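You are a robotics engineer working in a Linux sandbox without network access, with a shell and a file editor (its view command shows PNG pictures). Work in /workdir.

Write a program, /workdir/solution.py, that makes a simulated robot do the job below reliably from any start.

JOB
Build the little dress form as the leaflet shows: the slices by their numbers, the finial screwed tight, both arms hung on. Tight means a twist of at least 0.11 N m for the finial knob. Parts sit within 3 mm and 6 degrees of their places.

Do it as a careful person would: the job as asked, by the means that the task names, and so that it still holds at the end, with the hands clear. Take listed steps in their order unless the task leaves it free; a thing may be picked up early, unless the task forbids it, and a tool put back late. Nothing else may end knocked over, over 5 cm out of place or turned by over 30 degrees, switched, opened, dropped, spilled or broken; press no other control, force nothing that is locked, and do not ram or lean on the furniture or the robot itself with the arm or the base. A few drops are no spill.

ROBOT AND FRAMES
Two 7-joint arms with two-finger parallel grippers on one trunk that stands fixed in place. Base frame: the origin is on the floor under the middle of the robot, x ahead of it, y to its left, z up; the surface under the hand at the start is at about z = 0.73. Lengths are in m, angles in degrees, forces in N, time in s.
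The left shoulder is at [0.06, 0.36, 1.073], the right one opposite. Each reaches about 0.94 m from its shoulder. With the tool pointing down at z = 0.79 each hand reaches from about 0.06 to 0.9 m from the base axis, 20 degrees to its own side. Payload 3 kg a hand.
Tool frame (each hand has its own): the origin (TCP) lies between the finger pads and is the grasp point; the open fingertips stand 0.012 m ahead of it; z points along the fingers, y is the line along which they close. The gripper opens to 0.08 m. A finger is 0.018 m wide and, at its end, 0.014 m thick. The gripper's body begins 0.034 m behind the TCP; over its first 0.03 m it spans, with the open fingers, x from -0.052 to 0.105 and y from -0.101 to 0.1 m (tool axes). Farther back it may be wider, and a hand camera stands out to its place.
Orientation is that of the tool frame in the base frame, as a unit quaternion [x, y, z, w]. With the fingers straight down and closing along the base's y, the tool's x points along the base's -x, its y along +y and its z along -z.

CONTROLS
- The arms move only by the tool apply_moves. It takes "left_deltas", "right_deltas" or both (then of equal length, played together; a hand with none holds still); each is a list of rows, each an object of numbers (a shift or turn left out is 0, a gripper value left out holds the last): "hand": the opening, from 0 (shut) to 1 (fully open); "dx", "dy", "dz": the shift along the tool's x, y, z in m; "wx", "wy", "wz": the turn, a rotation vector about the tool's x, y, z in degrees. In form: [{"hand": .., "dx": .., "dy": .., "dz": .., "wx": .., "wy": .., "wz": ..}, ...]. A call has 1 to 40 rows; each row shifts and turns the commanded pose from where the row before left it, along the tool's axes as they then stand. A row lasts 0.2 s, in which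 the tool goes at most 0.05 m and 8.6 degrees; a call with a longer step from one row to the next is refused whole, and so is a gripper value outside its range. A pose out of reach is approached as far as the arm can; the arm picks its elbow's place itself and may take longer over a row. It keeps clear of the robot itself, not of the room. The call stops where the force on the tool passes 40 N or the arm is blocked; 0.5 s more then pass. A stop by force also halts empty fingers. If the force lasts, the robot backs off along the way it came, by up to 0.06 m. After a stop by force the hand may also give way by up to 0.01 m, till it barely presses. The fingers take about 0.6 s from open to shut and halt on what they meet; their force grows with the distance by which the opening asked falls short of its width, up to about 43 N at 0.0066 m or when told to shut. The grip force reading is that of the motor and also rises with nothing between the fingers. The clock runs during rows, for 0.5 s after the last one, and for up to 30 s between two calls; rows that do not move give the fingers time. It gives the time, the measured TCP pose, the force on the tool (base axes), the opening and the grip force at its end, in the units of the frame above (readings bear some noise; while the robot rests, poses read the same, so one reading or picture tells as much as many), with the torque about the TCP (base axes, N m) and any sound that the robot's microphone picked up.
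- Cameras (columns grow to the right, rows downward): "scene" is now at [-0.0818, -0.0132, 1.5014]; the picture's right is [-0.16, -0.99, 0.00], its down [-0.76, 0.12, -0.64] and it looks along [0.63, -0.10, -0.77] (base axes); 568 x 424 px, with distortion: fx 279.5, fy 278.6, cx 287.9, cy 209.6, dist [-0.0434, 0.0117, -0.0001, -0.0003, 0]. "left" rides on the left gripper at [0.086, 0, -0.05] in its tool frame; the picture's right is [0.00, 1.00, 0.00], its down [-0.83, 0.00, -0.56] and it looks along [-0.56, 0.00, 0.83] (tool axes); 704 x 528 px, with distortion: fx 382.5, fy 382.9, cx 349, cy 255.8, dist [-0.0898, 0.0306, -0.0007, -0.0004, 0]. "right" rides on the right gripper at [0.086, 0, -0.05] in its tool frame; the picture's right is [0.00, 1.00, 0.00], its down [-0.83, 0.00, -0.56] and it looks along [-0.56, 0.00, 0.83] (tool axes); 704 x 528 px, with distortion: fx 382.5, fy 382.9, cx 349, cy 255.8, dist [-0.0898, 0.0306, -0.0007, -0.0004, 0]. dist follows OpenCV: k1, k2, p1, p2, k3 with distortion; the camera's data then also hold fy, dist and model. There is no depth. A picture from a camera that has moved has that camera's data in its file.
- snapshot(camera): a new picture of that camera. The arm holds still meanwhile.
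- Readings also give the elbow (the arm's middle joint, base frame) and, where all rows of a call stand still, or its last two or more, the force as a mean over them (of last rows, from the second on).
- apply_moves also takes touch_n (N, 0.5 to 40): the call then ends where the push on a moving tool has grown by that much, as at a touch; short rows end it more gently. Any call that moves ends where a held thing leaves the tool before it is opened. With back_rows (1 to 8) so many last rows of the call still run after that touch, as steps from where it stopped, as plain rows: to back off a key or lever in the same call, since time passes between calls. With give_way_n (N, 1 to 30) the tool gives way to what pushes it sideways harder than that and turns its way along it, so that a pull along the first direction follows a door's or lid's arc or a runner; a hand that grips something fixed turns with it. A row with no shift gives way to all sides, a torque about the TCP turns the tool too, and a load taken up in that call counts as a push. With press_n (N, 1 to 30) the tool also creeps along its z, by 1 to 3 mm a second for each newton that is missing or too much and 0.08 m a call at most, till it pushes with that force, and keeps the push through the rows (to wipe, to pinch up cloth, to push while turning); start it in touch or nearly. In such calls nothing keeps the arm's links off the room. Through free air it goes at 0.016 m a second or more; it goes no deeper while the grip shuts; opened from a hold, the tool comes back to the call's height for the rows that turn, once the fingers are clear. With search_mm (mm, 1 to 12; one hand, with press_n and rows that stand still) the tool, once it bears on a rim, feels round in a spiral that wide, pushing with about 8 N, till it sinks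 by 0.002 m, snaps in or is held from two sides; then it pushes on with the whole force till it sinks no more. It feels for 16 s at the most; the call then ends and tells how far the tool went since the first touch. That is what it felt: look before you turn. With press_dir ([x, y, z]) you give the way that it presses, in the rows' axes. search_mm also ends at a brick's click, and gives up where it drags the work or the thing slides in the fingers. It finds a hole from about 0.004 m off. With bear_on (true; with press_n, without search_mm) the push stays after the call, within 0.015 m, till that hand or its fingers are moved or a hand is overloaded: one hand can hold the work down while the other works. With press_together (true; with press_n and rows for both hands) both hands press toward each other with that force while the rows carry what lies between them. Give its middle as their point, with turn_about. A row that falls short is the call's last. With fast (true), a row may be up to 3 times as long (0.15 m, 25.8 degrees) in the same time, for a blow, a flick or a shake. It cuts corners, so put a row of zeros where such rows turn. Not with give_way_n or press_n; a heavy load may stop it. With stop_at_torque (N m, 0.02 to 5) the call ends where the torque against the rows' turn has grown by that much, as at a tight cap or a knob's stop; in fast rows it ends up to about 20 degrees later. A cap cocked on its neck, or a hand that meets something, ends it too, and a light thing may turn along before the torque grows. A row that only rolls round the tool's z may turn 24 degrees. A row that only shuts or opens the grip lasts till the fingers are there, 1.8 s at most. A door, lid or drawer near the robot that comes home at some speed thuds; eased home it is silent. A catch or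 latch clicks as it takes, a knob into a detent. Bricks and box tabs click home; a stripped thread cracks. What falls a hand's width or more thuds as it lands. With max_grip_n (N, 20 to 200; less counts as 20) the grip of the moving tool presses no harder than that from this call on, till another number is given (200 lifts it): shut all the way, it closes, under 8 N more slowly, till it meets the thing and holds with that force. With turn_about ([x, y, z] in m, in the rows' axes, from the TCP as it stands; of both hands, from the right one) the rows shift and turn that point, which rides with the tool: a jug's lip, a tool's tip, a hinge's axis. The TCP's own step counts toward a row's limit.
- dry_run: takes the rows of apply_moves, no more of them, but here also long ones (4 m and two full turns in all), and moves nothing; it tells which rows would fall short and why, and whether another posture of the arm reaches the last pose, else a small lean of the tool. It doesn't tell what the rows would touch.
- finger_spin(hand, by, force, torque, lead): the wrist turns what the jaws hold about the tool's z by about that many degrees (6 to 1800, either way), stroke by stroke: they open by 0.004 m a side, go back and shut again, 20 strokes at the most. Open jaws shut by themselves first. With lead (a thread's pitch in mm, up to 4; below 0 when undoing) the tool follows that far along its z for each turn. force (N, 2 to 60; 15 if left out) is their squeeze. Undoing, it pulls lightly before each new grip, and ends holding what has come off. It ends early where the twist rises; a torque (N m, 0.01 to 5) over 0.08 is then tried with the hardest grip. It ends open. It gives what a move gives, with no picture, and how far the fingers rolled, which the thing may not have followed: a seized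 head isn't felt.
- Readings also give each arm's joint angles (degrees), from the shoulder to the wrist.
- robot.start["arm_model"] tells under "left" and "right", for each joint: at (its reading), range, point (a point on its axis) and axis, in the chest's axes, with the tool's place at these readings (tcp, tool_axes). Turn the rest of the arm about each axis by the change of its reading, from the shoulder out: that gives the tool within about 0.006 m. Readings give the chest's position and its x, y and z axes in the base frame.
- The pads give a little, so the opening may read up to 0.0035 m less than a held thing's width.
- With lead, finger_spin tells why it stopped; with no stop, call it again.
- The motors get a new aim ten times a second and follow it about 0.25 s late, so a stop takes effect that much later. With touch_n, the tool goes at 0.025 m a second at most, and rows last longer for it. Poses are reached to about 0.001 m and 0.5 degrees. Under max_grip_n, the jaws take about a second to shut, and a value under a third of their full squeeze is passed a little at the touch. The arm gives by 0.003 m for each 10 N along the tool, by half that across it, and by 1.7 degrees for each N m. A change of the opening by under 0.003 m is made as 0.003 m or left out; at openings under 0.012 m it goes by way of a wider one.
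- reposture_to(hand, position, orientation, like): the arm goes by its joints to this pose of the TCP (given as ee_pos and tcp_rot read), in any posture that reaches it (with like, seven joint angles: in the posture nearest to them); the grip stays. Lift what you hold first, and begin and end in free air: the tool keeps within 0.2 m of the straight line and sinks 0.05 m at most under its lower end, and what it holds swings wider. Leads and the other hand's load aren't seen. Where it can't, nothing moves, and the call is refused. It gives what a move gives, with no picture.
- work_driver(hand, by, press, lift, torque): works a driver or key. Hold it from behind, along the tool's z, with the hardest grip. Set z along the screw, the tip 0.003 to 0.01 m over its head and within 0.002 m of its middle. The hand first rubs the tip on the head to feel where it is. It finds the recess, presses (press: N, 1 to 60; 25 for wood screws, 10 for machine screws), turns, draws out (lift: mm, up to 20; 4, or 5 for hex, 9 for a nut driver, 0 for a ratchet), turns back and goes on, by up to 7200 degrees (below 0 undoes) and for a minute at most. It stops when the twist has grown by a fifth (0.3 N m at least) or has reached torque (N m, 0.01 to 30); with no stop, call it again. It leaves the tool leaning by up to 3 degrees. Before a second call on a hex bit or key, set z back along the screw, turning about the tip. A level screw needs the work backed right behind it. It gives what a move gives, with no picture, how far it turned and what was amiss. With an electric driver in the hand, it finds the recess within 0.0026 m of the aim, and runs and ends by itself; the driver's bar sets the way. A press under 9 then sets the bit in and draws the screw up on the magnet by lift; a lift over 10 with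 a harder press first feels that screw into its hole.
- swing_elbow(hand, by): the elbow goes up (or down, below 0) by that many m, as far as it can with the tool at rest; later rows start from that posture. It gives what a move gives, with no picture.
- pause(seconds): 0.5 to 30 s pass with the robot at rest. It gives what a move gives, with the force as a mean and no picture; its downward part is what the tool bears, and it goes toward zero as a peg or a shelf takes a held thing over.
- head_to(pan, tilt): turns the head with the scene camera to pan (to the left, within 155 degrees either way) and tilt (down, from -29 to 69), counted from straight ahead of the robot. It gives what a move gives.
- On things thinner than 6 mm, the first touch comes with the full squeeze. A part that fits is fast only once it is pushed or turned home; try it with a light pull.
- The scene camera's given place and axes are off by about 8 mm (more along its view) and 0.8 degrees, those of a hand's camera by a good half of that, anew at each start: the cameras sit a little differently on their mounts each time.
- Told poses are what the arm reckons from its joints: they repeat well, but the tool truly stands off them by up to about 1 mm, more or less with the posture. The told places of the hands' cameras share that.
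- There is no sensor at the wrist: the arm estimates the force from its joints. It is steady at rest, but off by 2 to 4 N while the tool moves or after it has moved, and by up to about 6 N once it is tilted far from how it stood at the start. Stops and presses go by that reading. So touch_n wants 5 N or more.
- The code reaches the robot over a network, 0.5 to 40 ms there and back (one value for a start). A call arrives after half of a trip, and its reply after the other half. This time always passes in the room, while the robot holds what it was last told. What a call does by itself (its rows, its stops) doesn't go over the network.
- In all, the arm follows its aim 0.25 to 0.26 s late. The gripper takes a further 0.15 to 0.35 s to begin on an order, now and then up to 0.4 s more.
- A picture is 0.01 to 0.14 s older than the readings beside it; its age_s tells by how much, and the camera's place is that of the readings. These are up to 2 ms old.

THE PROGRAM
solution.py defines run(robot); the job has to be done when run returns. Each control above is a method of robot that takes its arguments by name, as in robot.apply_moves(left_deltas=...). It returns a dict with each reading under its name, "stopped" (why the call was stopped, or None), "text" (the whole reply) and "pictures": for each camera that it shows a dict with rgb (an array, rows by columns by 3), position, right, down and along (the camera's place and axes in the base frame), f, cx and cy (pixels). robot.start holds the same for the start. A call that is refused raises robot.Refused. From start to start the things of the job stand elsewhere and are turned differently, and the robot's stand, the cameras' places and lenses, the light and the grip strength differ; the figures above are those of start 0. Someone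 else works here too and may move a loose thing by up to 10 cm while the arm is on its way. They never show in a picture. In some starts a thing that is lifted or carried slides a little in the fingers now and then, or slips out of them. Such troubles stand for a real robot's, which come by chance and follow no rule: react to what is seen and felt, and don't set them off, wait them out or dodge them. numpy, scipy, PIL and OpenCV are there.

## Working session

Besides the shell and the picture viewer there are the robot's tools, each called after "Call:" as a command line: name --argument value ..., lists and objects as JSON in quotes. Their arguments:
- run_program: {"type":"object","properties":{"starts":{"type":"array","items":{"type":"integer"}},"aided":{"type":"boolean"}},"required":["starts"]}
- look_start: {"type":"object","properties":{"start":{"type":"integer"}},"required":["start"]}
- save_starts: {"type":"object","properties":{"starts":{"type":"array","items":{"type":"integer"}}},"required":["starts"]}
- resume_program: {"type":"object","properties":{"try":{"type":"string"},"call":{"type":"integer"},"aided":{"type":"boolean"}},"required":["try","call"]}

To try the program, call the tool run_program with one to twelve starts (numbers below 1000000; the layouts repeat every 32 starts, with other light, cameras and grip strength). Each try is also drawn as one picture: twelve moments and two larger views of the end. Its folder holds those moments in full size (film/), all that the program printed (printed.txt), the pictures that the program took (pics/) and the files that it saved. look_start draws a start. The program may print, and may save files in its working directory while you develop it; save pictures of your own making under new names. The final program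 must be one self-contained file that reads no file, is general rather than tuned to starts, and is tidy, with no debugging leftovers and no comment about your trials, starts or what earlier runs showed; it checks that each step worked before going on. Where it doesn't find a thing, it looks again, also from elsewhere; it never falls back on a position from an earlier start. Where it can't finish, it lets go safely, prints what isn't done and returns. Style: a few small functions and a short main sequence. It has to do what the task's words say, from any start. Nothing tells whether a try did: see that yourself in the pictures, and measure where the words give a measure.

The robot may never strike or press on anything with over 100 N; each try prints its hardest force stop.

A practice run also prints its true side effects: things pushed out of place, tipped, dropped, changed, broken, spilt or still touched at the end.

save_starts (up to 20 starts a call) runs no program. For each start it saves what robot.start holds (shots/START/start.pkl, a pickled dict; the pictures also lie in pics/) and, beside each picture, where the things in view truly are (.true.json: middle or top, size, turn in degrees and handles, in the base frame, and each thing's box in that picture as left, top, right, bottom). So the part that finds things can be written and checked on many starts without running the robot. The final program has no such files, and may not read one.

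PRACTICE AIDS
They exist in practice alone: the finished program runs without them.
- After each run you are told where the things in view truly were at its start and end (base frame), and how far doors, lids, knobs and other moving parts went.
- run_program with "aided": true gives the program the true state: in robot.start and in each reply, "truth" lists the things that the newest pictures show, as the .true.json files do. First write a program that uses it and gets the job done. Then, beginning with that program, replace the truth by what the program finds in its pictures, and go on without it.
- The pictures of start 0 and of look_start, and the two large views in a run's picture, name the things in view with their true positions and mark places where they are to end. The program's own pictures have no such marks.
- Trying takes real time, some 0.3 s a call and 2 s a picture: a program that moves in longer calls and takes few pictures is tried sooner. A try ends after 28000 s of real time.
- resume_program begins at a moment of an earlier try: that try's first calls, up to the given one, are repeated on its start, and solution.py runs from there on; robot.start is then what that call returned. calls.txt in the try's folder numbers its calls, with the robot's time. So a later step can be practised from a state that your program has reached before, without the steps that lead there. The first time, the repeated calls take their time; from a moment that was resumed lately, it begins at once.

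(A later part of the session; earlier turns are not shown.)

```bash
cd /workdir; cat src/f_search.py src/g_room.py
```

```text
# ---------------------------------------------------------------- finding parts

# For each kind of part: the materials that give it away, the main one first, and the ways it can lie, the usual one first.
UPRIGHT, ON_SIDE = np.eye(4), [turn("x", 90), turn("x", -90)]
KINDS = {name: (("linen", colour), [UPRIGHT, turn("x", 161), turn("x", -161), *ON_SIDE]) for name, colour in SLICES.items()}
KINDS.update(stand=(("walnut",), [UPRIGHT]), disc=(("walnut",), [UPRIGHT]),
             neck=(("linen", "brass"), [UPRIGHT, turn("y", 97)]), finial=(("brass",), [turn("y", 78), UPRIGHT]))
KINDS.update({arm: (("linen",), [*ON_SIDE, turn("y", -73)]) for arm in ARMS})
SEEN, CERTAIN = 0.3, 0.5
ROUND = ("neck", "disc", "finial")
LIMB = np.array([0.0255, 0, 0])


def settled(shape, pose, board):
    """The pose lowered onto the board or the table; over the board's edge the shape leans."""
    pose = inv(board) @ pose
    pose = shift(z=-apply(pose, shape.corners)[:, 2].min()) @ pose
    points, middle, (bottom, half) = apply(pose, shape.corners), apply(pose, shape.middle), SHAPES["board"].box
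    axis = np.argmax(abs(middle[:2]) - half[:2])
    outward = np.eye(3)[axis] * np.sign(middle[axis])
    overhang = points[points[:, 2] < MM] @ outward - half[axis]
    if overhang.min() > 0:
        return board @ shift(z=bottom[2]) @ pose
    if abs(middle[axis]) > half[axis]:
        lean = np.arcsin(-bottom[2] / max(overhang.max(), 25 * MM)) * np.cross(UP, outward)
        pose = screw(np.r_[outward * half[axis], lean]) @ shift(*-outward * half[axis]) @ pose
    return board @ pose


def at_rest(shape, pose, board):
    """A part that is seen nearly flat on the board or the table lies quite flat."""
    middle = apply(pose, shape.middle)
    flat = settled(shape, shift(*middle) @ turn("z", heading(pose[:3, 0])) @ shift(*-shape.middle), board)
    return flat if angle(flat[:3, 2], pose[:3, 2]) < 7 and norm(apply(flat, shape.middle) - middle) < 3 * MM else pose


def colour_match(kind, pose, views, shifts=np.zeros((1, 3)), screens=()):
    """How well the pictures show a part's materials on it and not around it, for each shift of it (0 to 1)."""
    shape, found, around = SHAPES[kind], {}, [np.zeros((len(shifts), 1))]
    points, normals = apply(pose, shape.points), shape.normals @ pose[:3, :3].T
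    for view in views:
        def likeness(chosen, material):
            chosen = chosen[::len(chosen) // 30 + 1]
            chosen = chosen[view.shows(chosen, screens)]
            return view.sample(view.project(chosen + shifts[:, None]), view.likeness(material))

        facing = (normals * unit(view.pose[:3, 3] - points)).sum(1)
        for material in np.unique(shape.materials[facing > 0.35]):
            found.setdefault(material, []).append(likeness(points[(facing > 0.35) & (shape.materials == material)], material))
        halo = (points + 3 * MM * normals)[abs(facing) < 0.2]
        beyond = apply(inv(pose), 3 * halo - 2 * view.pose[:3, 3])
        around.append(likeness(halo[~shape.hides(inv(pose)[:3] @ view.pose[:, 3], beyond)], KINDS[kind][0][0]))
    found = [values for values in map(np.hstack, found.values()) if values.shape[1] > 2] or [np.zeros((len(shifts), 1))]
    match = np.average([np.log(values.mean(1) + 0.03) for values in found], 0, [values.shape[1] for values in found])
    return np.exp(match) * (1 - 0.6 * np.hstack(around).mean(1))


def colour_spots(kind, rest, views, area, board, others):
    """The places in an area (a grid of points) above which the most of a part's materials show."""
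    shape, votes = SHAPES[kind], []
    points = apply(shift(z=-apply(rest, shape.corners)[:, 2].min()) @ rest, shape.points)
    for material in KINDS[kind][0]:
        own = points[(shape.materials == material) & (shape.normals @ rest[2, :3] > -0.3)]
        plane, total, count = area + own[:, 2].mean() * UP, 0, 0.3
        for view in views:
            weight = view.frames(plane) * (0.3 / norm(plane - view.pose[:3, 3], axis=2)).clip(0, 1) ** 3
            total, count = total + weight * view.sample(view.project(plane), view.likeness(material)), count + weight
        size = 0.7 * points[:, :2].std(0).mean() * (1 + len(votes)) / norm(area[0, 1] - area[0, 0])
        votes.append(cv2.GaussianBlur(total / count * (apply(inv(board), area)[..., 0] > TABLE_FRONT), (0, 0), size))
    strength = np.prod(np.add(votes, 0.002), axis=0)
    peaks = (strength == cv2.dilate(strength, np.ones((9, 9)))) & (votes[0] > 0.05)
    for other, pose in others:
        peaks[peaks] = other.depth(apply(inv(pose), area[peaks] + 0.01 * UP)) < -4 * MM
    strength = strength[peaks]
    return area[peaks][np.argsort(-strength)[:min(6, np.sum(strength > 0.05 * strength.max(initial=0)))]]


def overlap(kind, pose, others):
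    """The greatest share of a part that would lie inside another thing."""
    points = apply(pose, SHAPES[kind].sparse)
    return max((np.mean(shape.depth(apply(inv(place), points)) > MM) for shape, place in others
                if norm(apply(place, shape.middle) - points[0]) < shape.radius + 2 * SHAPES[kind].radius), default=0)


def judge(kind, pose, views, spread, reach=8, screens=(), trust=0.0, **options):
    """Fits a part to the pictures; gives how well they bear it out (0 to 1), and its pose.

    trust: the least that its colours count for, where the part is expected but may lie in deep shade.
    """
    pose, edges = fit(SHAPES[kind], pose, views, spread, reach, screens, **options)
    colours = colour_match(kind, pose, views, screens=[(SHAPES[kind], pose), *screens])[0]
    return edges * max(trust, colours) * (overlap(kind, pose, screens) < 0.15), pose


def nearest(views, point, count=3):
    seeing = [view for view in views if view.frames(point, 20) and view.shows(point[None])[0]]
    return sorted(seeing, key=lambda view: norm(view.pose[:3, 3] - point))[:count]


def sweep(kind, rest, spot, views, board, yaws, step):
    """For each yaw of a part that lies near a spot: the best match of its colours, and the pose."""
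    shape, shifts, guesses = SHAPES[kind], block(range(-4, 5), range(-4, 5), (0,)) * step, []
    for yaw in (0,) if kind in ROUND and abs(rest[2, 2]) > 0.9 else yaws:
        pose = shift(*spot) @ turn("z", yaw) @ rest @ shift(*-shape.middle)
        match = colour_match(kind, settled(shape, pose, board), views, shifts)
        guesses.append((match.max(), settled(shape, shift(*shifts[match.argmax()]) @ pose, board)))
    return guesses


def best_of(guesses):
    return max(guesses, key=lambda guess: guess[0], default=(0.0, None))


def lookalikes(kind, pose):
    """The pose and those that look much the same: an oval part front to back, an arm rolled about its limb."""
    if kind in ARMS:
        return [pose @ about(LIMB, turn("z", roll)) for roll in range(0, 360, 30)]
    return [pose @ about(SHAPES[kind].middle, turn("z", yaw)) for yaw in (0, 180)[:1 + (kind not in ROUND)]]


def climb(kind, pose, views, screens):
    """Tips and shifts a part, in ever smaller steps, till its colours match best."""
    shape, shifts = SHAPES[kind], block(*[(0, -1, 1)] * 3)
    for degrees, axis in itertools.product((20, 14, 10, 7, 5), "xyz"):
        steps = shifts * np.radians(degrees) * shape.radius / 4
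        poses = [pose @ about(shape.middle, turn(axis, sign * degrees)) for sign in (0, -1, 1)]
        match = np.array([colour_match(kind, tipped, views, steps, screens) for tipped in poses])
        best, step = np.unravel_index(match.argmax(), match.shape)
        pose = shift(*steps[step]) @ poses[best]
    return pose


def refit(kind, pose, views, screens=(), **options):
    """Fits a part that may have shifted and tipped a good deal; gives its rating and pose."""
    def tried(guess):
        return judge(kind, guess, views, (4, 4, 4, 10, 10, 10), 14, screens, **options)

    found = judge(kind, pose, views, (2, 2, 2, 4, 4, 4), 14, screens, **options)
    if found[0] < CERTAIN:
        found = best_of([found, tried(climb(kind, pose, views, screens))])
    lots = np.random.default_rng(0).normal(0, (0.004,) * 3 + (0.2,) * 3, (20, 6))
    for lot in np.r_[lots, lots / 3]:
        if found[0] < CERTAIN:
            found = best_of([found, tried((found[1] if found[0] > 0.2 else pose) @ about(SHAPES[kind].middle, screw(lot)))])
    return found


def guesses_at(kind, rest, views, area, board, others):
    """For a part that lies in one way: at each likely spot, the poses that match the pictures' colours best."""
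    shape, least = SHAPES[kind], 0.1
    for spot in colour_spots(kind, rest, views, area, board, others):
        close, yaws = nearest(views, spot + 0.02 * UP, 2), range(0, 360, 15 if kind in ARMS else 45)
        match, pose = best_of(sweep(kind, rest, spot, close, board, yaws, 2 * MM + shape.radius / 14))
        if match > least:
            turned = sweep(kind, rest, apply(pose, shape.middle), close, board, range(0, 360, 12), 1.5 * MM)
            matches = np.array([match for match, _ in turned])
            crests = (matches == maximum_filter1d(matches, 5, mode="wrap")) & (matches >= 0.7 * matches.max())
            least = max(least, 0.4 * matches.max())
            yield [turned[index][1] for index in np.argsort(-matches) if crests[index]][:3]


def search(kind, views, area, board, others=()):
    """Looks for a part within an area (a grid of points) among other things; gives its rating and pose."""
    def close(pose):
        return nearest(views, apply(pose, SHAPES[kind].middle))

    def tried(pose):
        rating, pose = judge(kind, pose, close(pose), (5, 5, 3, 4, 4, 10), 8, others)
        return rating * (overlap(kind, pose, others) < 0.05), pose

    found, rough = [], []
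    for poses in (poses for rest in KINDS[kind][1] for poses in guesses_at(kind, rest, views, area, board, others)):
        found += map(tried, poses)
        rough.append(poses[0])
        if best_of(found)[0] > CERTAIN + 0.15 * (kind not in SLICES):
            break
    for pose in rough:
        if best_of(found)[0] < CERTAIN:
            found.append(tried(climb(kind, pose, close(pose), others)))
    rating, pose = best_of(found)
    for _ in range(2):
        rating, pose = best_of(map(tried, lookalikes(kind, pose))) if rating else (0, None)
        if 0.1 < rating < CERTAIN:
            rating, pose = tried(refit(kind, pose, close(pose), others)[1])
    return rating, pose


def find_leaflet(view, board):
    """The leaflet stands behind the board, where it hides the table's wood; gives its rating and pose."""
    face = block((0,), np.arange(-0.245, 0.25, 0.014), np.arange(-0.021, 0.12, 0.014))
    outside = np.where((abs(face[:, 1]) > 0.21) | (face[:, 2] < 0), 1, -1)
    shifts, guesses = block(np.arange(-0.12, 0.15, 0.01), np.arange(-0.3, 0.3, 0.01), (0,)), []
    for yaw in range(-24, 25, 3):
        pose = board @ shift(0.33, 0, TABLE_Z - BOARD_Z) @ turn("z", yaw)
        points = apply(pose @ shift(-0.096, 0, 0.004) @ turn("y", 28), face) + shifts[:, None]
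        match = np.sqrt(view.sample(view.project(points), view.likeness("wood"))) @ outside
        guesses.append((match.max(), shift(*shifts[match.argmax()]) @ pose))
    return best_of(fit(SHAPES["leaflet"], pose, [view], (20, 20, 2, 0.5, 0.5, 4), 10)[::-1]
                   for _, pose in sorted(guesses, key=lambda guess: -guess[0])[:4])


def refit_leaflet(pose, views):
    """The leaflet's pose as closer views show it, if they do."""
    pose = shift(*pose[:2, 3], TABLE_Z) @ turn("z", heading(pose[:3, 0]))
    fits = [fit(SHAPES["leaflet"], pose @ shift(x), views, (15, 15, 0.3, 0.1, 0.1, 3), 20)[::-1] for x in (-0.025, 0, 0.025)]
    return best_of([(CERTAIN, pose), *fits])[1]


def grid_around(pose, depth, width):
    x, y = np.meshgrid(np.arange(-depth, depth, 4 * MM), np.arange(-width, width, 4 * MM))
    return apply(pose, np.dstack([x, y, np.zeros_like(x)]))


# ---------------------------------------------------------------- keeping clear of things

def box(xs, ys, zs):
    """The low and the high corner."""
    return np.array([xs, ys, zs], float).T * MM


HAND_BODY = np.array([box((-26, 26), (-105, 105), (-60, -32)), box((-35, 35), (-106, 106), (-115, -54)),
                      box((-55, 0), (-25, 25), (-110, -46)), box((0, 80), (-10, 10), (-100, -48)),
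                      box((68, 108), (-20, 20), (-72, -31))])
SIDE_ROOM, FRONT = 0.65, -0.12


def hand_boxes(gap):
    inner = gap / 2 / MM
    finger = np.array([box((-9.3, 9.3), (inner, inner + 15), (-8, 12.1)), box((-12, 12), (inner + 5, inner + 29), (-36, -8))])
    return np.concatenate([HAND_BODY, finger, finger * (1, -1, 1)])


def box_corners(boxes):
    return np.concatenate([block(*corners.T) for corners in boxes])


def box_distance(boxes, points):
    (low, high), points = boxes.transpose(1, 2, 0)[..., None], np.ascontiguousarray(points.T)[:, None]
    return np.sqrt(np.square(np.minimum(np.maximum(points, low), high) - points).sum(0).min(0))


# Along the forearm, which bulges to one side: how far to that side, how far back from the wrist, and the radius.
FOREARM_BALLS = MM * np.array([(0, 0, 68), (75, 0, 68), (75, 60, 60), (45, 120, 70), (20, 180, 75), (0, 250, 75), (0, 320, 85)])


def link_balls(elbow, wrist, tool):
    """Balls (centre and radius) that cover the arm from its elbow to its hand."""
    forearm = wrist[:3, 3] + FOREARM_BALLS[:, :2] @ (wrist[:3, 1], -elbow[:3, 2])
    centres = np.r_[apply(elbow, [(0, -0.055, 0), (0, 0.055, 0)]), forearm, apply(tool, np.outer((-0.14, -0.19, -0.24), UP))]
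    return np.c_[centres, np.r_[0.085, 0.085, FOREARM_BALLS[:, 2], 0.06, 0.065, 0.06]]


def arm_balls(frames, gap):
    """Balls that cover an arm and its hand."""
    points = apply(frames[2], np.concatenate([block(*np.linspace(*corners, 4).T) for corners in hand_boxes(gap)]))
    return np.r_[link_balls(*frames), np.c_[points, np.full(len(points), 0.008)]]


def shape_balls(shape, pose):
    return np.c_[apply(pose, shape.sparse), np.full(len(shape.sparse), shape.cell / 2 + MM)]


class Room:
    """Where things are, and how the arms get about between them."""

    def __init__(self, robot):
        self.robot, self.hands = robot, [Hand(robot, "left"), Hand(robot, "right")]
        self.places, self.mounted, self.begun, self.tried = {}, [], set(), Counter()
        self.board, self.floor = shift(0.6, 0, BOARD_Z), 1.0

    def other(self, hand):
        return self.hands[hand is self.hands[0]]

    def wariness(self, name, hand, grip):
        """What counts against a grip that has been tried before."""
        return self.tried[name, hand.side, grip.pose.tobytes()] / 2

    def things(self, *without):
        """The shapes and poses of the things that no hand holds."""
        without = [*without, *(hand.load for hand in self.hands)]
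        return [(SHAPES[name], pose) for name, pose in self.places.items() if name not in without]

    def obstacles(self, focus=None, without=()):
        """Balls that cover the things that no hand holds, finely near the focus."""
        found = [np.zeros((0, 4))]
        for shape, pose in self.things(*without):
            balls = shape_balls(shape, pose)
            if focus is not None:
                fine = np.c_[apply(pose, shape.points), np.full(len(shape.points), shape.spacing)]
                balls = np.r_[fine[norm(fine[:, :3] - focus, axis=1) < 0.06], balls[norm(balls[:, :3] - focus, axis=1) > 0.055]]
            found.append(balls)
        return np.concatenate(found)

    def other_arm(self, hand):
        """Balls that cover the other arm and what it holds."""
        other = self.other(hand)
        balls = arm_balls(other.forward(other.joints), other.gap)
        return np.r_[balls, shape_balls(SHAPES[other.load], other.pose @ other.hold)] if other.load else balls

    def hand_clearance(self, tool, boxes, obstacles):
        """How far boxes that ride with the tool stay from the obstacles, the table and the wall."""
        corners = apply(inv(self.board) @ tool, box_corners(boxes))
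        off_board = (abs(corners[:, :2]) > SHAPES["board"].box[1, :2] + 3 * MM).any(1)
        height = corners[:, 2] + BOARD_Z - self.floor + off_board * (BOARD_Z - TABLE_Z)
        near = obstacles[norm(obstacles[:, :3] - tool[:3, 3], axis=1) < 0.2 + obstacles[:, 3]]
        return min(height.min(), SIDE_ROOM - abs(corners[:, 1]).max(),
                   np.min(box_distance(boxes, apply(inv(tool), near[:, :3])) - near[:, 3], initial=0.05))

    def arm_clearance(self, frames, obstacles):
        balls = link_balls(*frames)
        room = np.minimum(balls[:, 2] - self.floor, SIDE_ROOM + 0.02 - abs(apply(inv(self.board), balls[:, :3])[:, 1]))
        free = np.min(cdist(balls[:, :3], obstacles[:, :3]) - obstacles[:, 3], axis=1, initial=1)
        return (np.minimum(room, free) - balls[:, 3]).min()

    def posture_clearance(self, frames, gap, obstacles):
        return min(self.hand_clearance(frames[2], hand_boxes(gap), obstacles), self.arm_clearance(frames, obstacles))

    def route(self, hand, goal):
        """Postures by which the arm gets to the goal posture, clear of everything."""
        obstacles = np.r_[self.obstacles(), self.other_arm(hand)]

        def clearance(joints):
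            frames = hand.forward(joints)
            load = self.hand_clearance(frames[2] @ hand.hold, SHAPES[hand.load].boxes, obstacles) if hand.load else 1
            return min(load, self.posture_clearance(frames, hand.gap, obstacles))

        @functools.cache
        def toll(a, b):
            """The length of a stage, and much more where a load would be carried out beyond the table's front."""
            tools = [inv(self.board) @ hand.forward(joints)[2] for joints in np.linspace(a, b, 5) if hand.load]
            return span(a, b) * (1 + sum(10 * max(0, FRONT - tool[0, 3]) for tool in tools)) + 0.05 * (a != b)

        @functools.cache
        def clear(a, b, margin):
            for joints in np.linspace(a, b, int(span(a, b) / 0.02) + 2):
                if clearance(joints) < min(margin, *(least + 0.1 * span(joints, end) for end, least in ends.items())):
                    return False
            return True

        start, goal = tuple(hand.joints), tuple(goal)
        ends = {end: min(clearance(end) * np.array([0.6, 1]) - 2 * MM).clip(None, 0.012) for end in (start, goal)}
        for sprinkled in (0, 50):
            outs = [[end] + [tuple(joints) for joints in hand.raised(end, sprinkled)] for end in (start, goal)]
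            paths = [(start, first, *middle, last, goal) for first, last in itertools.product(*outs)
                     for middle in ((), (tuple(hand.rest),))]
            for path in sorted(paths, key=lambda path: sum(map(toll, path, path[1:]))):
                if (clear(*path[:2], ends[start]) and clear(*path[-2:], ends[goal])
                        and all(clear(a, b, 0.025) for a, b in zip(path[1:-2], path[2:-1]))):
                    return [np.array(b) for a, b in zip(path, path[1:]) if a != b]
        raise Trouble("the %s arm has no free way" % hand.side)
```

```bash
cd /workdir; cat src/h_plan.py src/i_look.py
```

```text
# ---------------------------------------------------------------- choosing grips

# Where the parts belong, seen from the stand, in the leaflet's order; the finial at the start of its thread.
THREAD = 0.006
SEATS = {"stand": UPRIGHT, **{name: shift(z=0.075 + 0.02 * i) for i, name in enumerate(SLICES)}}
SEATS.update(neck=shift(z=0.235), disc=shift(z=0.261), finial=shift(z=0.2656 + THREAD))
SEATS.update({arm: turn("z", 180 * i) @ shift(0.037, 0, 0.235) for i, arm in enumerate(ARMS)})
HOVER, PLAY, STROKE, EMPTY, LOOSE = 0.045, 0.014, 0.06, 0.004, 1.5

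# pose: the tool as seen from the part; exact: firm enough to fit the part with.
Grip = namedtuple("Grip", "pose width cost exact")
Reach = namedtuple("Reach", "hand grip pose joints cost")


def pinches(centre, width, yaws, tilts=(0,), depths=(0,), cost=0.0, side=UPRIGHT):
    """Grips across a part at a centre (mm), from above or another side, tilted about the line along which they close."""
    return [Grip(shift(*np.multiply(centre, MM)) @ side @ turn("z", yaw) @ DOWN @ turn("y", tilt) @ shift(z=-depth * MM),
                 width * MM, cost + abs(tilt) / 60 + (depth - depths[0]) / 20, cost < LOOSE)
            for yaw, tilt, depth in itertools.product(yaws, tilts, depths)]


def slice_grips(number):
    front, back = OUTLINES[number - 1:number + 1, 1:].max(0)
    grips = [grip for x, cost in ((0, 0.5), (-18, LOOSE), (18, LOOSE))
             for grip in pinches((x, (back - front) / 2, 10), front + back, (0, 180), range(-21, 36, 7), (4.5, 8.5), cost)
             + pinches((x, (back - front) / 2, 10), front + back, (0, 180), range(144, 217, 18), (5, 9, 12), cost + LOOSE)]
    grips += [grip for roll, x in itertools.product((-20, 20), (0, -18, 18))
              for grip in pinches((x, (back - front) / 2, 10), front + back + 3, (0, 180), range(144, 217, 18), (2, 6),
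                                  LOOSE + 0.8 + abs(x) / 18, turn("x", roll))]
    x, width = (0, 12) if number == len(SLICES) else (0.9, 37.5)
    grips += pinches((x, 0, 35.6), width, (90, 270), (-50, 50), cost=2 * LOOSE)
    if number == len(SLICES):
        return grips + pinches((0, 0, 25), 12, (0, 180), depths=(8,)) + pinches((0, 0, 25), 12, (90, 270), depths=(8,), cost=0.4)
    return (grips + pinches((x, 0, 24), width, (90, 270), depths=(9,))
            + pinches((14, 0, 27), 11.3, range(0, 360, 20), range(-40, 41, 20), (6, 9), LOOSE + 0.5))


GRIPS = {name: slice_grips(i + 1) for i, name in enumerate(SLICES)}
GRIPS["stand"] = (pinches((0, 1.5, 71.5), 55, (0, 180), range(-30, 31, 15))
                  + pinches((0.9, 0, 82), 37.5, (90, 270), (-20, 0, 20), (6, 8.5), 1))
GRIPS["neck"] = (pinches((0, 0, 14), 30, (0,), range(-90, 91, 15), (0, 3, 8))
                 + pinches((0, 0, 20), 40, (90, 270), range(-15, 46, 15), (3, 7), LOOSE + 1.5, turn("y", 90))
                 + pinches((0, 0, 13.5), 38, [yaw for yaw in range(0, 360, 15) if abs(wrap(yaw, 90)) > 20],
                           range(-40, 41, 20), (3, 8), LOOSE + 3, turn("y", 90)))
GRIPS["disc"] = (pinches((0, 0, 2.3), 28.7, (0,), (-15, 0, 15), (6, 10.4))
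                 + pinches((0, 0, 15.8), 28.7, (0,), (-20, 20, 30, 40), cost=LOOSE))
GRIPS["finial"] = (pinches((0, 0, 15.5), 22, (0,), range(-90, 91, 10), (0, 3, 6, 10))
                   + pinches((0, 0, 14.5), 29, (90, 270), (0,), (7, 10), LOOSE + 1.5, turn("y", 90))
                   + pinches((0, 0, 14.5), 27, range(0, 360, 15), range(-40, 41, 20), (3, 8), LOOSE + 3, turn("y", 90)))
GRIPS[ARMS[0]] = GRIPS[ARMS[1]] = pinches((22, 0, 4), 22, (0, 180), range(-50, 51, 10)) + [
    grip for roll, z in itertools.product(range(0, 360, 10), (-25, -45, -70))
    for grip in pinches((25.5, 0, z), 21.5 + z / 17, (0, 180), range(-20, 41, 20), (4.5, 8, 11), LOOSE, turn("z", roll) @ turn("y", 90))
] + [grip for side in ON_SIDE for grip in pinches((0, 0, -2.5), 27, (0, 180), range(-20, 41, 20), (6, 9), LOOSE + 1, side)]


def way_to(name, pose):
    """The poses through which a part comes down to a place."""
    aside = shift(0.025 if name in ARMS and pose[2, 2] > 0.9 else 0)
    return [shift(z=HOVER) @ pose @ aside, shift(z=HOVER / 2) @ pose, pose]


def backed(tool):
    return tool @ shift(z=-HOVER)


def twins(name, pose):
    """The poses in which a part looks the same."""
    if name not in ROUND:
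        return [pose]
    level = heading(pose[2, :2]) + 180 if abs(pose[2, 2]) < 0.9 else 0
    return [pose @ turn("z", level + yaw) for yaw in range(0, 360, 15)]


class Site:
    """A place where a part lies or is to lie, in any of some poses, and the ways a hand can hold it there."""

    def __init__(self, room, name, poses, margin=0.4 * MM):
        self.room, self.name, self.poses, self.margin, self.known = room, name, poses, margin, {}
        shape = SHAPES[name]
        self.others = room.obstacles(apply(poses[0], shape.middle), [name])
        self.obstacles = np.r_[self.others, np.c_[apply(poses[0], shape.points), np.zeros(len(shape.points))]]

    def reach(self, hand, grip):
        """The easiest way for the hand to hold the part here with the grip, or None."""
        key = hand.side, grip.pose.tobytes()
            outward = unit((self.poses[0][:3, 3] - hand.shoulder) * (1, 1, 0))
            poses = sorted(self.poses, key=lambda pose: ((pose @ grip.pose)[:3, [0, 2]].T @ outward) @ (0.3, -1))
            self.known[key] = next(filter(None, (self.attempt(hand, grip, pose) for pose in poses)), None)

    def admits(self, hand, postures):
        return self.room.arm_clearance(hand.forward(postures[-1]), self.others) > max(5 * MM, 7 * self.margin)

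    def attempt(self, hand, grip, pose):
        tool = pose @ grip.pose
        wrist = norm(tool[:3, 3] - WRIST[2] * tool[:3, 2] - hand.shoulder)
        if tool[2, 2] > 0.1 or abs(tool[2, 1]) > 0.45 or wrist > 0.8 or norm(tool[:2, 3] - hand.shoulder[:2]) < 0.17:
            return None
        tools, boxes = [step @ grip.pose for step in way_to(self.name, pose)], hand_boxes(min(grip.width + PLAY, 0.08))
        stations = zip(tools[::-1] + tools[:1], [boxes] * 3 + [hand_boxes(0.08)])
        if any(self.room.hand_clearance(*station, self.obstacles) < self.margin for station in stations):
            return None
        joints, strain = hand.postures(tools, functools.partial(self.admits, hand))
        if joints is None:
            return None
        crowding = max(0, 1 - self.room.hand_clearance(tools[-1], HAND_BODY, self.others) / 0.015)
        return Reach(hand, grip, pose, joints[0], strain / 2 + crowding + angle(tools[0][:3, 2], -UP) / 60)


def cheapest(*sites, suits=lambda grip: True):
    """The best way to hold a part at the first of the sites with a grip that also serves at the others."""
    room, name, best = sites[0].room, sites[0].name, (np.inf, None)
    for grip in sorted(filter(suits, GRIPS[name]), key=lambda grip: grip.cost):
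        for hand in room.hands if grip.cost < best[0] else ():
            reaches = list(itertools.takewhile(bool, (site.reach(hand, grip) for site in sites)))
            cost = grip.cost + sum(reach.cost for reach in reaches) + room.wariness(name, hand, grip)
            if len(reaches) == len(sites) and cost < best[0]:
                best = cost, reaches
    return best[1]


def exact(grip):
    return grip.exact


def lying(room, name):
    """The site where a part is now."""
    return Site(room, name, twins(name, room.places[name]))


def on_edge(name, pose):
    return name in SLICES and abs(pose[2, 1]) > 0.8


def free_spots(room, name, berth):
    """Places on the board that leave a berth around a part, the handiest first."""
    shape, here = SHAPES[name], room.places[name][:3, 3]
    spots = apply(room.board, block(np.arange(-0.1, 0.101, 0.01), np.arange(-0.38, 0.381, 0.01), (0,)))
    left = cdist(spots[:, :2], room.obstacles(without=[name])[:, :2]).min(1) - norm(shape.corners[:, :2], axis=1).max()
    spans = np.array([norm((spots - hand.shoulder)[:, :2], axis=1) for hand in room.hands])
    cost = norm(spots - here, axis=1) / 5 + np.maximum(abs(spans - 0.55) - 0.17, 0).sum(0) - left.clip(None, 0.05)
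    if name != "stand":
        cost += np.maximum(0.2 - norm(spots - room.places["stand"][:3, 3], axis=1), 0)
    chosen = []
    for index in np.argsort(cost):
        if left[index] > berth and len(chosen) < 12 and all(norm(spots[index] - spot) > 0.035 for spot in chosen):
            chosen.append(spots[index])
    return chosen


def stopovers(room, name, margin=0.4 * MM):
    """Sites on the board where a part can be put down, upright or as it lies; a slice that is on edge, leaning a little."""
    rest = min(KINDS[name][1], key=lambda rest: angle(rest[2, :3], room.places[name][2, :3]))
    if on_edge(name, rest):
        ways = [turn("x", 20 * rest[2, 1])]
    else:
        ways = [rest] if name in ARMS or rest is UPRIGHT else [UPRIGHT, rest]
    lies = [turn("z", yaw) @ way for way in ways for yaw in range(0, 1 if name in ROUND and way is UPRIGHT else 360, 30)]
    for spot, lie in itertools.product(free_spots(room, name, 0.012), lies):
        yield Site(room, name, twins(name, settled(SHAPES[name], shift(*spot) @ lie, room.board)), margin)


def go_together(first, second):
    """Whether both hands can have hold of a part with these grips."""
    boxes = hand_boxes(first.width + PLAY)
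    points = np.concatenate([block(*np.linspace(*corners, 8).T) for corners in hand_boxes(second.width + PLAY)])
    return box_distance(boxes, apply(inv(first.pose) @ second.pose, points)).min() > 6 * MM


def plan_fetch(start, goal):
    """How to take a part up for the goal; if it is overturned, also the grips with which the other hand can take it over."""
    direct, room, options = cheapest(start, goal, suits=exact), goal.room, []
    if direct or start.name in ROUND or start.poses[0][2, 2] > 0.7:
        return direct and (direct[0], [])
    for hand, grip in itertools.product(room.hands, GRIPS[start.name]):
        reach = start.reach(hand, grip)
        takers = [taker for taker in filter(exact, GRIPS[start.name])
                  if reach and goal.reach(room.other(hand), taker) and go_together(grip, taker)]
        if takers:
            options.append((grip.cost + reach.cost + room.wariness(start.name, hand, grip), (reach, takers)))
    return min(options, key=lambda option: option[0], default=(0, None))[1]


def plan_stopover(room, name, goal):
    """How to take a part up and put it down on the board where it can be gripped for the goal."""
    start = lying(room, name)
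    for site in stopovers(room, name) if cheapest(start) else ():
        reaches = cheapest(start, site)
        if reaches and plan_fetch(Site(goal.room, name, site.poses), goal):
            return reaches


def pushes(room, name):
    """The directions in which a part can be pushed, the best first: a slice on edge over, else to where it has more room."""
    pose, obstacles, options = room.places[name], room.obstacles(without=[name]), []
    points, tall = apply(pose, SHAPES[name].sparse), obstacles[obstacles[:, 2] > BOARD_Z + 0.05]
    for yaw in range(0, 360, 15):
        way = STROKE * turn("z", yaw)[:3, 0]
        end = points.mean(0) + way
        outside = (abs(apply(inv(room.board), end)[:2]) - (0.1, 0.38)).clip(0).sum()
        gain = -way @ pose[:3, 2] if on_edge(name, pose) else min(0.17, norm((tall[:, :3] - end)[:, :2], axis=1).min()) - outside
        if min((cdist(points + share * way, obstacles[:, :3]) - obstacles[:, 3]).min() for share in (0.5, 1)) > 0:
            options.append((gain - 0.03 * room.tried[name, yaw // 45], yaw))
    return [yaw for _, yaw in sorted(options, reverse=True)]


def plan_push(room, name):
    """How shut fingers can push a part: the hand, its posture, the direction and the tool's way."""
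    site, boxes = lying(room, name), hand_boxes(0)
    points = apply(room.places[name], SHAPES[name].points)
    middle, low, high = points.mean(0), points[:, 2].min(), points[:, 2].max()
    height = high - 0.012 if on_edge(name, room.places[name]) else low + 2 * MM
    for yaw, stroke, tilt, facing in itertools.product(pushes(room, name), (STROKE, STROKE / 2), range(0, 61, 20), range(0, 360, 30)):
        way, tool = turn("z", yaw)[:3, 0], turn("z", yaw + facing) @ DOWN @ turn("y", tilt)
        tips = apply(tool, box_corners(boxes[len(HAND_BODY)::2]))
        behind = middle + way * (np.min((points - middle) @ way) - np.max(tips @ way) - 5 * MM)
        tool = shift(*behind[:2], height - tips[:, 2].min()) @ tool
        tools = [shift(z=HOVER) @ tool, tool, shift(*way * stroke / 2) @ tool, shift(*way * (stroke + 5 * MM)) @ tool]
        if all(room.hand_clearance(tool, boxes, things) > MM for tool, things in zip(tools, [site.obstacles] * 2 + [site.others] * 2)):
            for hand in room.hands:
                joints = hand.postures(tools, lambda postures: site.admits(hand, postures) and site.admits(hand, postures[:2]))[0]
                if joints is not None:
                    return hand, joints[0], yaw, tools
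    raise Trouble("no grip is found for the " + name)


def plan_meeting(room, hand, ways):
    """Where the hand can hold its part over the board while the other's tool goes one of some ways, as seen from the part.

    Gives the postures of the hand and of the other, and the number of the way.
    """
    hands, obstacles, holder = (hand, room.other(hand)), room.obstacles(), inv(hand.hold)
    turns = Rotation.random(2000, random_state=0).as_matrix()
    pointing = [(0.4, -0.65 * either.sign, -0.65) for either in hands]
    ease = np.array([turns @ holder[:3, 2] @ pointing[0] + turns @ way[0][:3, 2] @ pointing[1] for way in ways])
    for height, x, y in itertools.product((0.2, 0.3, 0.42), (0.0, -0.07), (0.2, -0.2, 0.1, -0.1, 0)):
        for index, lie in zip(*np.unravel_index(np.argsort(-ease, axis=None)[:40], ease.shape)):
            pose = shift(*apply(room.board, (x, y * hand.sign, height)))
            pose[:3, :3] = turns[lie]
            found = [either.postures([pose @ tool for tool in way]) for either, way in zip(hands, ([holder, backed(holder)], ways[index]))]
            if max(strain for _, strain in found) < 2.5:
                frames = [[either.forward(q) for q in joints] for either, (joints, _) in zip(hands, found)]
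                if (min(room.posture_clearance(each, 0.08, obstacles) for each in frames[0] + frames[1]) > 0.02
                        and room.arm_clearance(frames[0][0], arm_balls(frames[1][-1], 0.08)) > 0.02
                        and room.arm_clearance(frames[1][-1], arm_balls(frames[0][0], 0.08)) > 0.02):
                    return found[0][0][0], found[1][0][0], index
    raise Trouble("the hands cannot meet")


def side_views(room, hand, seat):
    """The safe postures in which the hand's camera looks at a seat from the form's front or back, the best first."""
    obstacles, options = np.r_[room.obstacles(), room.other_arm(hand)], []
    for side, aside, roll in itertools.product((90, -90), (0, 15, -15, 30, -30), range(0, 360, 30)):
        camera = seat @ turn("z", side + aside) @ turn("y", 98) @ turn("z", roll) @ shift(z=-0.29)
        joints, strain = hand.postures([camera @ inv(MOUNT)])
        if joints is not None and room.posture_clearance(hand.forward(joints[0]), 0.08, obstacles) > 0.035:
            options.append((strain + abs(aside) / 10, joints[0]))
    return [joints for _, joints in sorted(options, key=lambda option: option[0])]


def built_up_to(room, part, stand):
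    """The room as it will be when a part's turn has come, with the stand at that pose."""
    future, earlier = copy.copy(room), list(SEATS)[:list(SEATS).index(part)]
    future.places = {**room.places, **{name: stand @ SEATS[name] for name in earlier}}
    return future


def serves(room, stand):
    """Whether both arms could be hung on, with room to spare, with the stand at that pose."""
    future = built_up_to(room, ARMS[0], stand)
    return all(cheapest(*(Site(future, arm, [pose], 2 * MM) for pose in (stand @ SEATS[arm], room.places[arm])), suits=exact)
               for arm in ARMS)


def plan_stand(room):
    """How to bring the stand within reach."""
    stand, start = room.places["stand"], lying(room, "stand")
    for berth, yaw in itertools.product((0.03, 0.01), (0, 25, -25, 50, -50, 75, -75)):
        for spot in free_spots(room, "stand", berth)[:5]:
            pose = placed(stand @ turn("z", yaw), spot)
            reaches = cheapest(start, Site(room, "stand", [pose]))
            if reaches and serves(room, pose):
                return reaches
    raise Trouble("there is no place within reach for the stand")


# ---------------------------------------------------------------- getting about and looking

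RACK = shift(0.1, -0.355) @ turn("z", 90)
HOLDERS = {"disc": shift(-0.115, 0, 0.0085), **{arm: RACK @ turn("z", 180 * i) @ shift(0.037, 0, 0.095) for i, arm in enumerate(ARMS)}}
# For the left hand: a point of the board, and the camera's distance, yaw and pitch.
OUTLOOKS = (((0, 0.33), 0.36, 0, 65), ((0, 0.08), 0.36, -10, 65), ((-0.05, 0.12), 0.29, -80, 48),
            ((-0.1, 0.2), 0.27, 0, 88), ((-0.07, 0.3), 0.29, 80, 52))
STRIDES = (55,) * 6 + (150,)


def travel(room, hand, joints):
    """Takes the arm to a posture by a free way."""
    for goal in room.route(hand, joints):
        for via in np.linspace(hand.joints, goal, int(np.max(abs(goal - hand.joints) / STRIDES)) + 2)[1:]:
            hand.assume(via)


def park(room, hand):
    if span(hand.joints, hand.rest) > 0.05:
        travel(room, hand, hand.rest)


def approach(room, hand, joints):
    park(room, room.other(hand))
    travel(room, hand, joints)


def outlook(room, hand, point, distance, yaw, pitch):
    """A posture, if there is a safe one, in which the hand's camera looks at the point."""
    tool = turn("z", yaw) @ turn("y", pitch - 55.8) @ DOWN
    tool = placed(tool @ MOUNT, point) @ shift(z=-distance) @ inv(MOUNT)
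    joints = hand.postures([tool])[0]
    if joints is not None and room.posture_clearance(hand.forward(joints[0]), 0.08, room.obstacles()) > 0.02:
        return joints[0]


def look_from(room, hand, point, distance, yaw, pitch):
    """Pictures of a point (one or none), from that side or one near it."""
    for further, aside in itertools.product((0, 0.06), (0, 20, -20, 45, -45)):
        joints = outlook(room, hand, point, distance + further, yaw + aside, pitch)
        if joints is not None:
            approach(room, hand, joints)
            return [hand.look()]
    return []


def look_over_board(room, hand, aside=0):
    hand.fingers(0.08)
    return [view for (x, y), distance, yaw, pitch in OUTLOOKS
            for view in look_from(room, hand, apply(room.board, (x, y * hand.sign, 0)), distance, yaw * hand.sign + aside, pitch)]


def look_over_room(room):
    """Finds the board and the leaflet with the head's camera."""
    for pan, tilt in ((0, 48), (-12, 42), (12, 55)):
        room.robot.head_to(pan=pan, tilt=tilt)
        picture = room.robot.snapshot(camera="scene")["pictures"]["scene"]
        view = View(picture, told_pose(picture))
        board = find_board([view])
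        if board is not None:
            room.board = fit(SHAPES["board"], board, [view], (20, 20, 1, 0.1, 0.1, 2))[0]
            view.cast = colour_cast([view], room.board)
            rating, room.places["leaflet"] = find_leaflet(view, room.board)
            if rating > 0.5:
                return
    raise Trouble("the board and the leaflet are not seen")


def set_cameras_right(room):
    """Corrects the hands' cameras by the board's grid; gives their pictures of it."""
    views = [look_over_board(room, hand) for hand in room.hands]
    board = find_board(sum(views, []))
    if board is None:
        raise Trouble("the work board is not seen")
    for hand, own in zip(room.hands, views):
        error, hand.board = calibrate(own, board)
        hand.mount, hand.cast = hand.mount @ error, colour_cast(own, hand.board)
        for view in own:
            view.cast = hand.cast
    left, right = (hand.board for hand in room.hands)
    if apart(left, right) > 6 * MM:
        raise Trouble("the hands' cameras do not agree")
    room.board = left @ screw(unscrew(inv(left) @ right) / 2)
    return sum(views, [])


def survey(room):
    """Finds everything on the table."""
    for hand in room.hands:
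        park(room, hand)
    look_over_room(room)
    room.floor, told = BOARD_Z + 0.11, room.board
    views = set_cameras_right(room)
    room.floor = BOARD_Z
    room.places.update(leaflet=refit_leaflet(room.board @ inv(told) @ room.places["leaflet"], views), rack=room.board @ RACK)
    for name, holder in HOLDERS.items():
        room.places[name] = room.board @ holder
    doubtful = [name for name in SEATS if not spot(room, name, views, room.board) or name == "finial"]
    for name in doubtful:
        hunt(room, name)


def aloft(pose):
    return pose[2, 3] > BOARD_Z + 0.06


def spot(room, name, views, board, within=None):
    """Notes where the pictures show a part: at its last place, else near that or anywhere on the table."""
    shape, last, others = SHAPES[name], room.places.get(name), room.things(name)
    rating, pose = 0, None
    if last is not None:
        close = nearest(views, apply(last, shape.middle))
        rating, pose = best_of(judge(name, way, close, (3, 3, 1, 2, 2, 5), 10, others) for way in lookalikes(name, last))
        if rating < CERTAIN and aloft(last):
            rating, pose = best_of([(rating, pose), refit(name, last, close, others)])
    if rating < CERTAIN or name == "finial":
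        area = grid_around(placed(board, np.r_[last[:2, 3], board[2, 3]]), within, within) if within else grid_around(board @ shift(0.08), 0.28, 0.6)
        rating, pose = best_of([(rating, pose), search(name, views, area, board, others)])
    if rating >= SEEN:
        room.places[name] = at_rest(shape, pose, room.board) if name == "disc" else pose
    return rating >= SEEN


def look_around(room, point):
    """Pictures of a point from two sides, and the board's pose as that hand reckons it."""
    hand = min(room.hands, key=lambda hand: norm(point - hand.shoulder))
    hand.fingers(0.08)
    outward = heading(point - hand.shoulder)
    return [view for aside in (-50, 50) for view in look_from(room, hand, point, 0.28, outward + aside, 65)], hand.board


def hunt(room, name):
    """Looks for a part from more and more places: at and under its last place, on top of the form, all over the table."""
    last = room.places.get(name)
    if last is not None:
        for point in (apply(last, SHAPES[name].middle), np.r_[last[:2, 3], BOARD_Z])[not aloft(last):]:
            if spot(room, name, *look_around(room, point), 0.2):
                return
    if room.mounted and name not in ARMS:
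        top = room.places[room.mounted[-1]]
        room.places[name] = shift(z=0.02) @ top
        views, board = look_around(room, top[:3, 3])
        if spot(room, name, views, shift(z=SEATS[room.mounted[-1]][2, 3] + SHAPES[room.mounted[-1]].box[1, 2]) @ board, 0.05):
            return
    room.places.pop(name, None)
    for aside in (30, -30):
        if spot(room, name, [view for hand in room.hands for view in look_over_board(room, hand, aside)], room.board):
            return
    raise Trouble("the %s is not found" % name)
```

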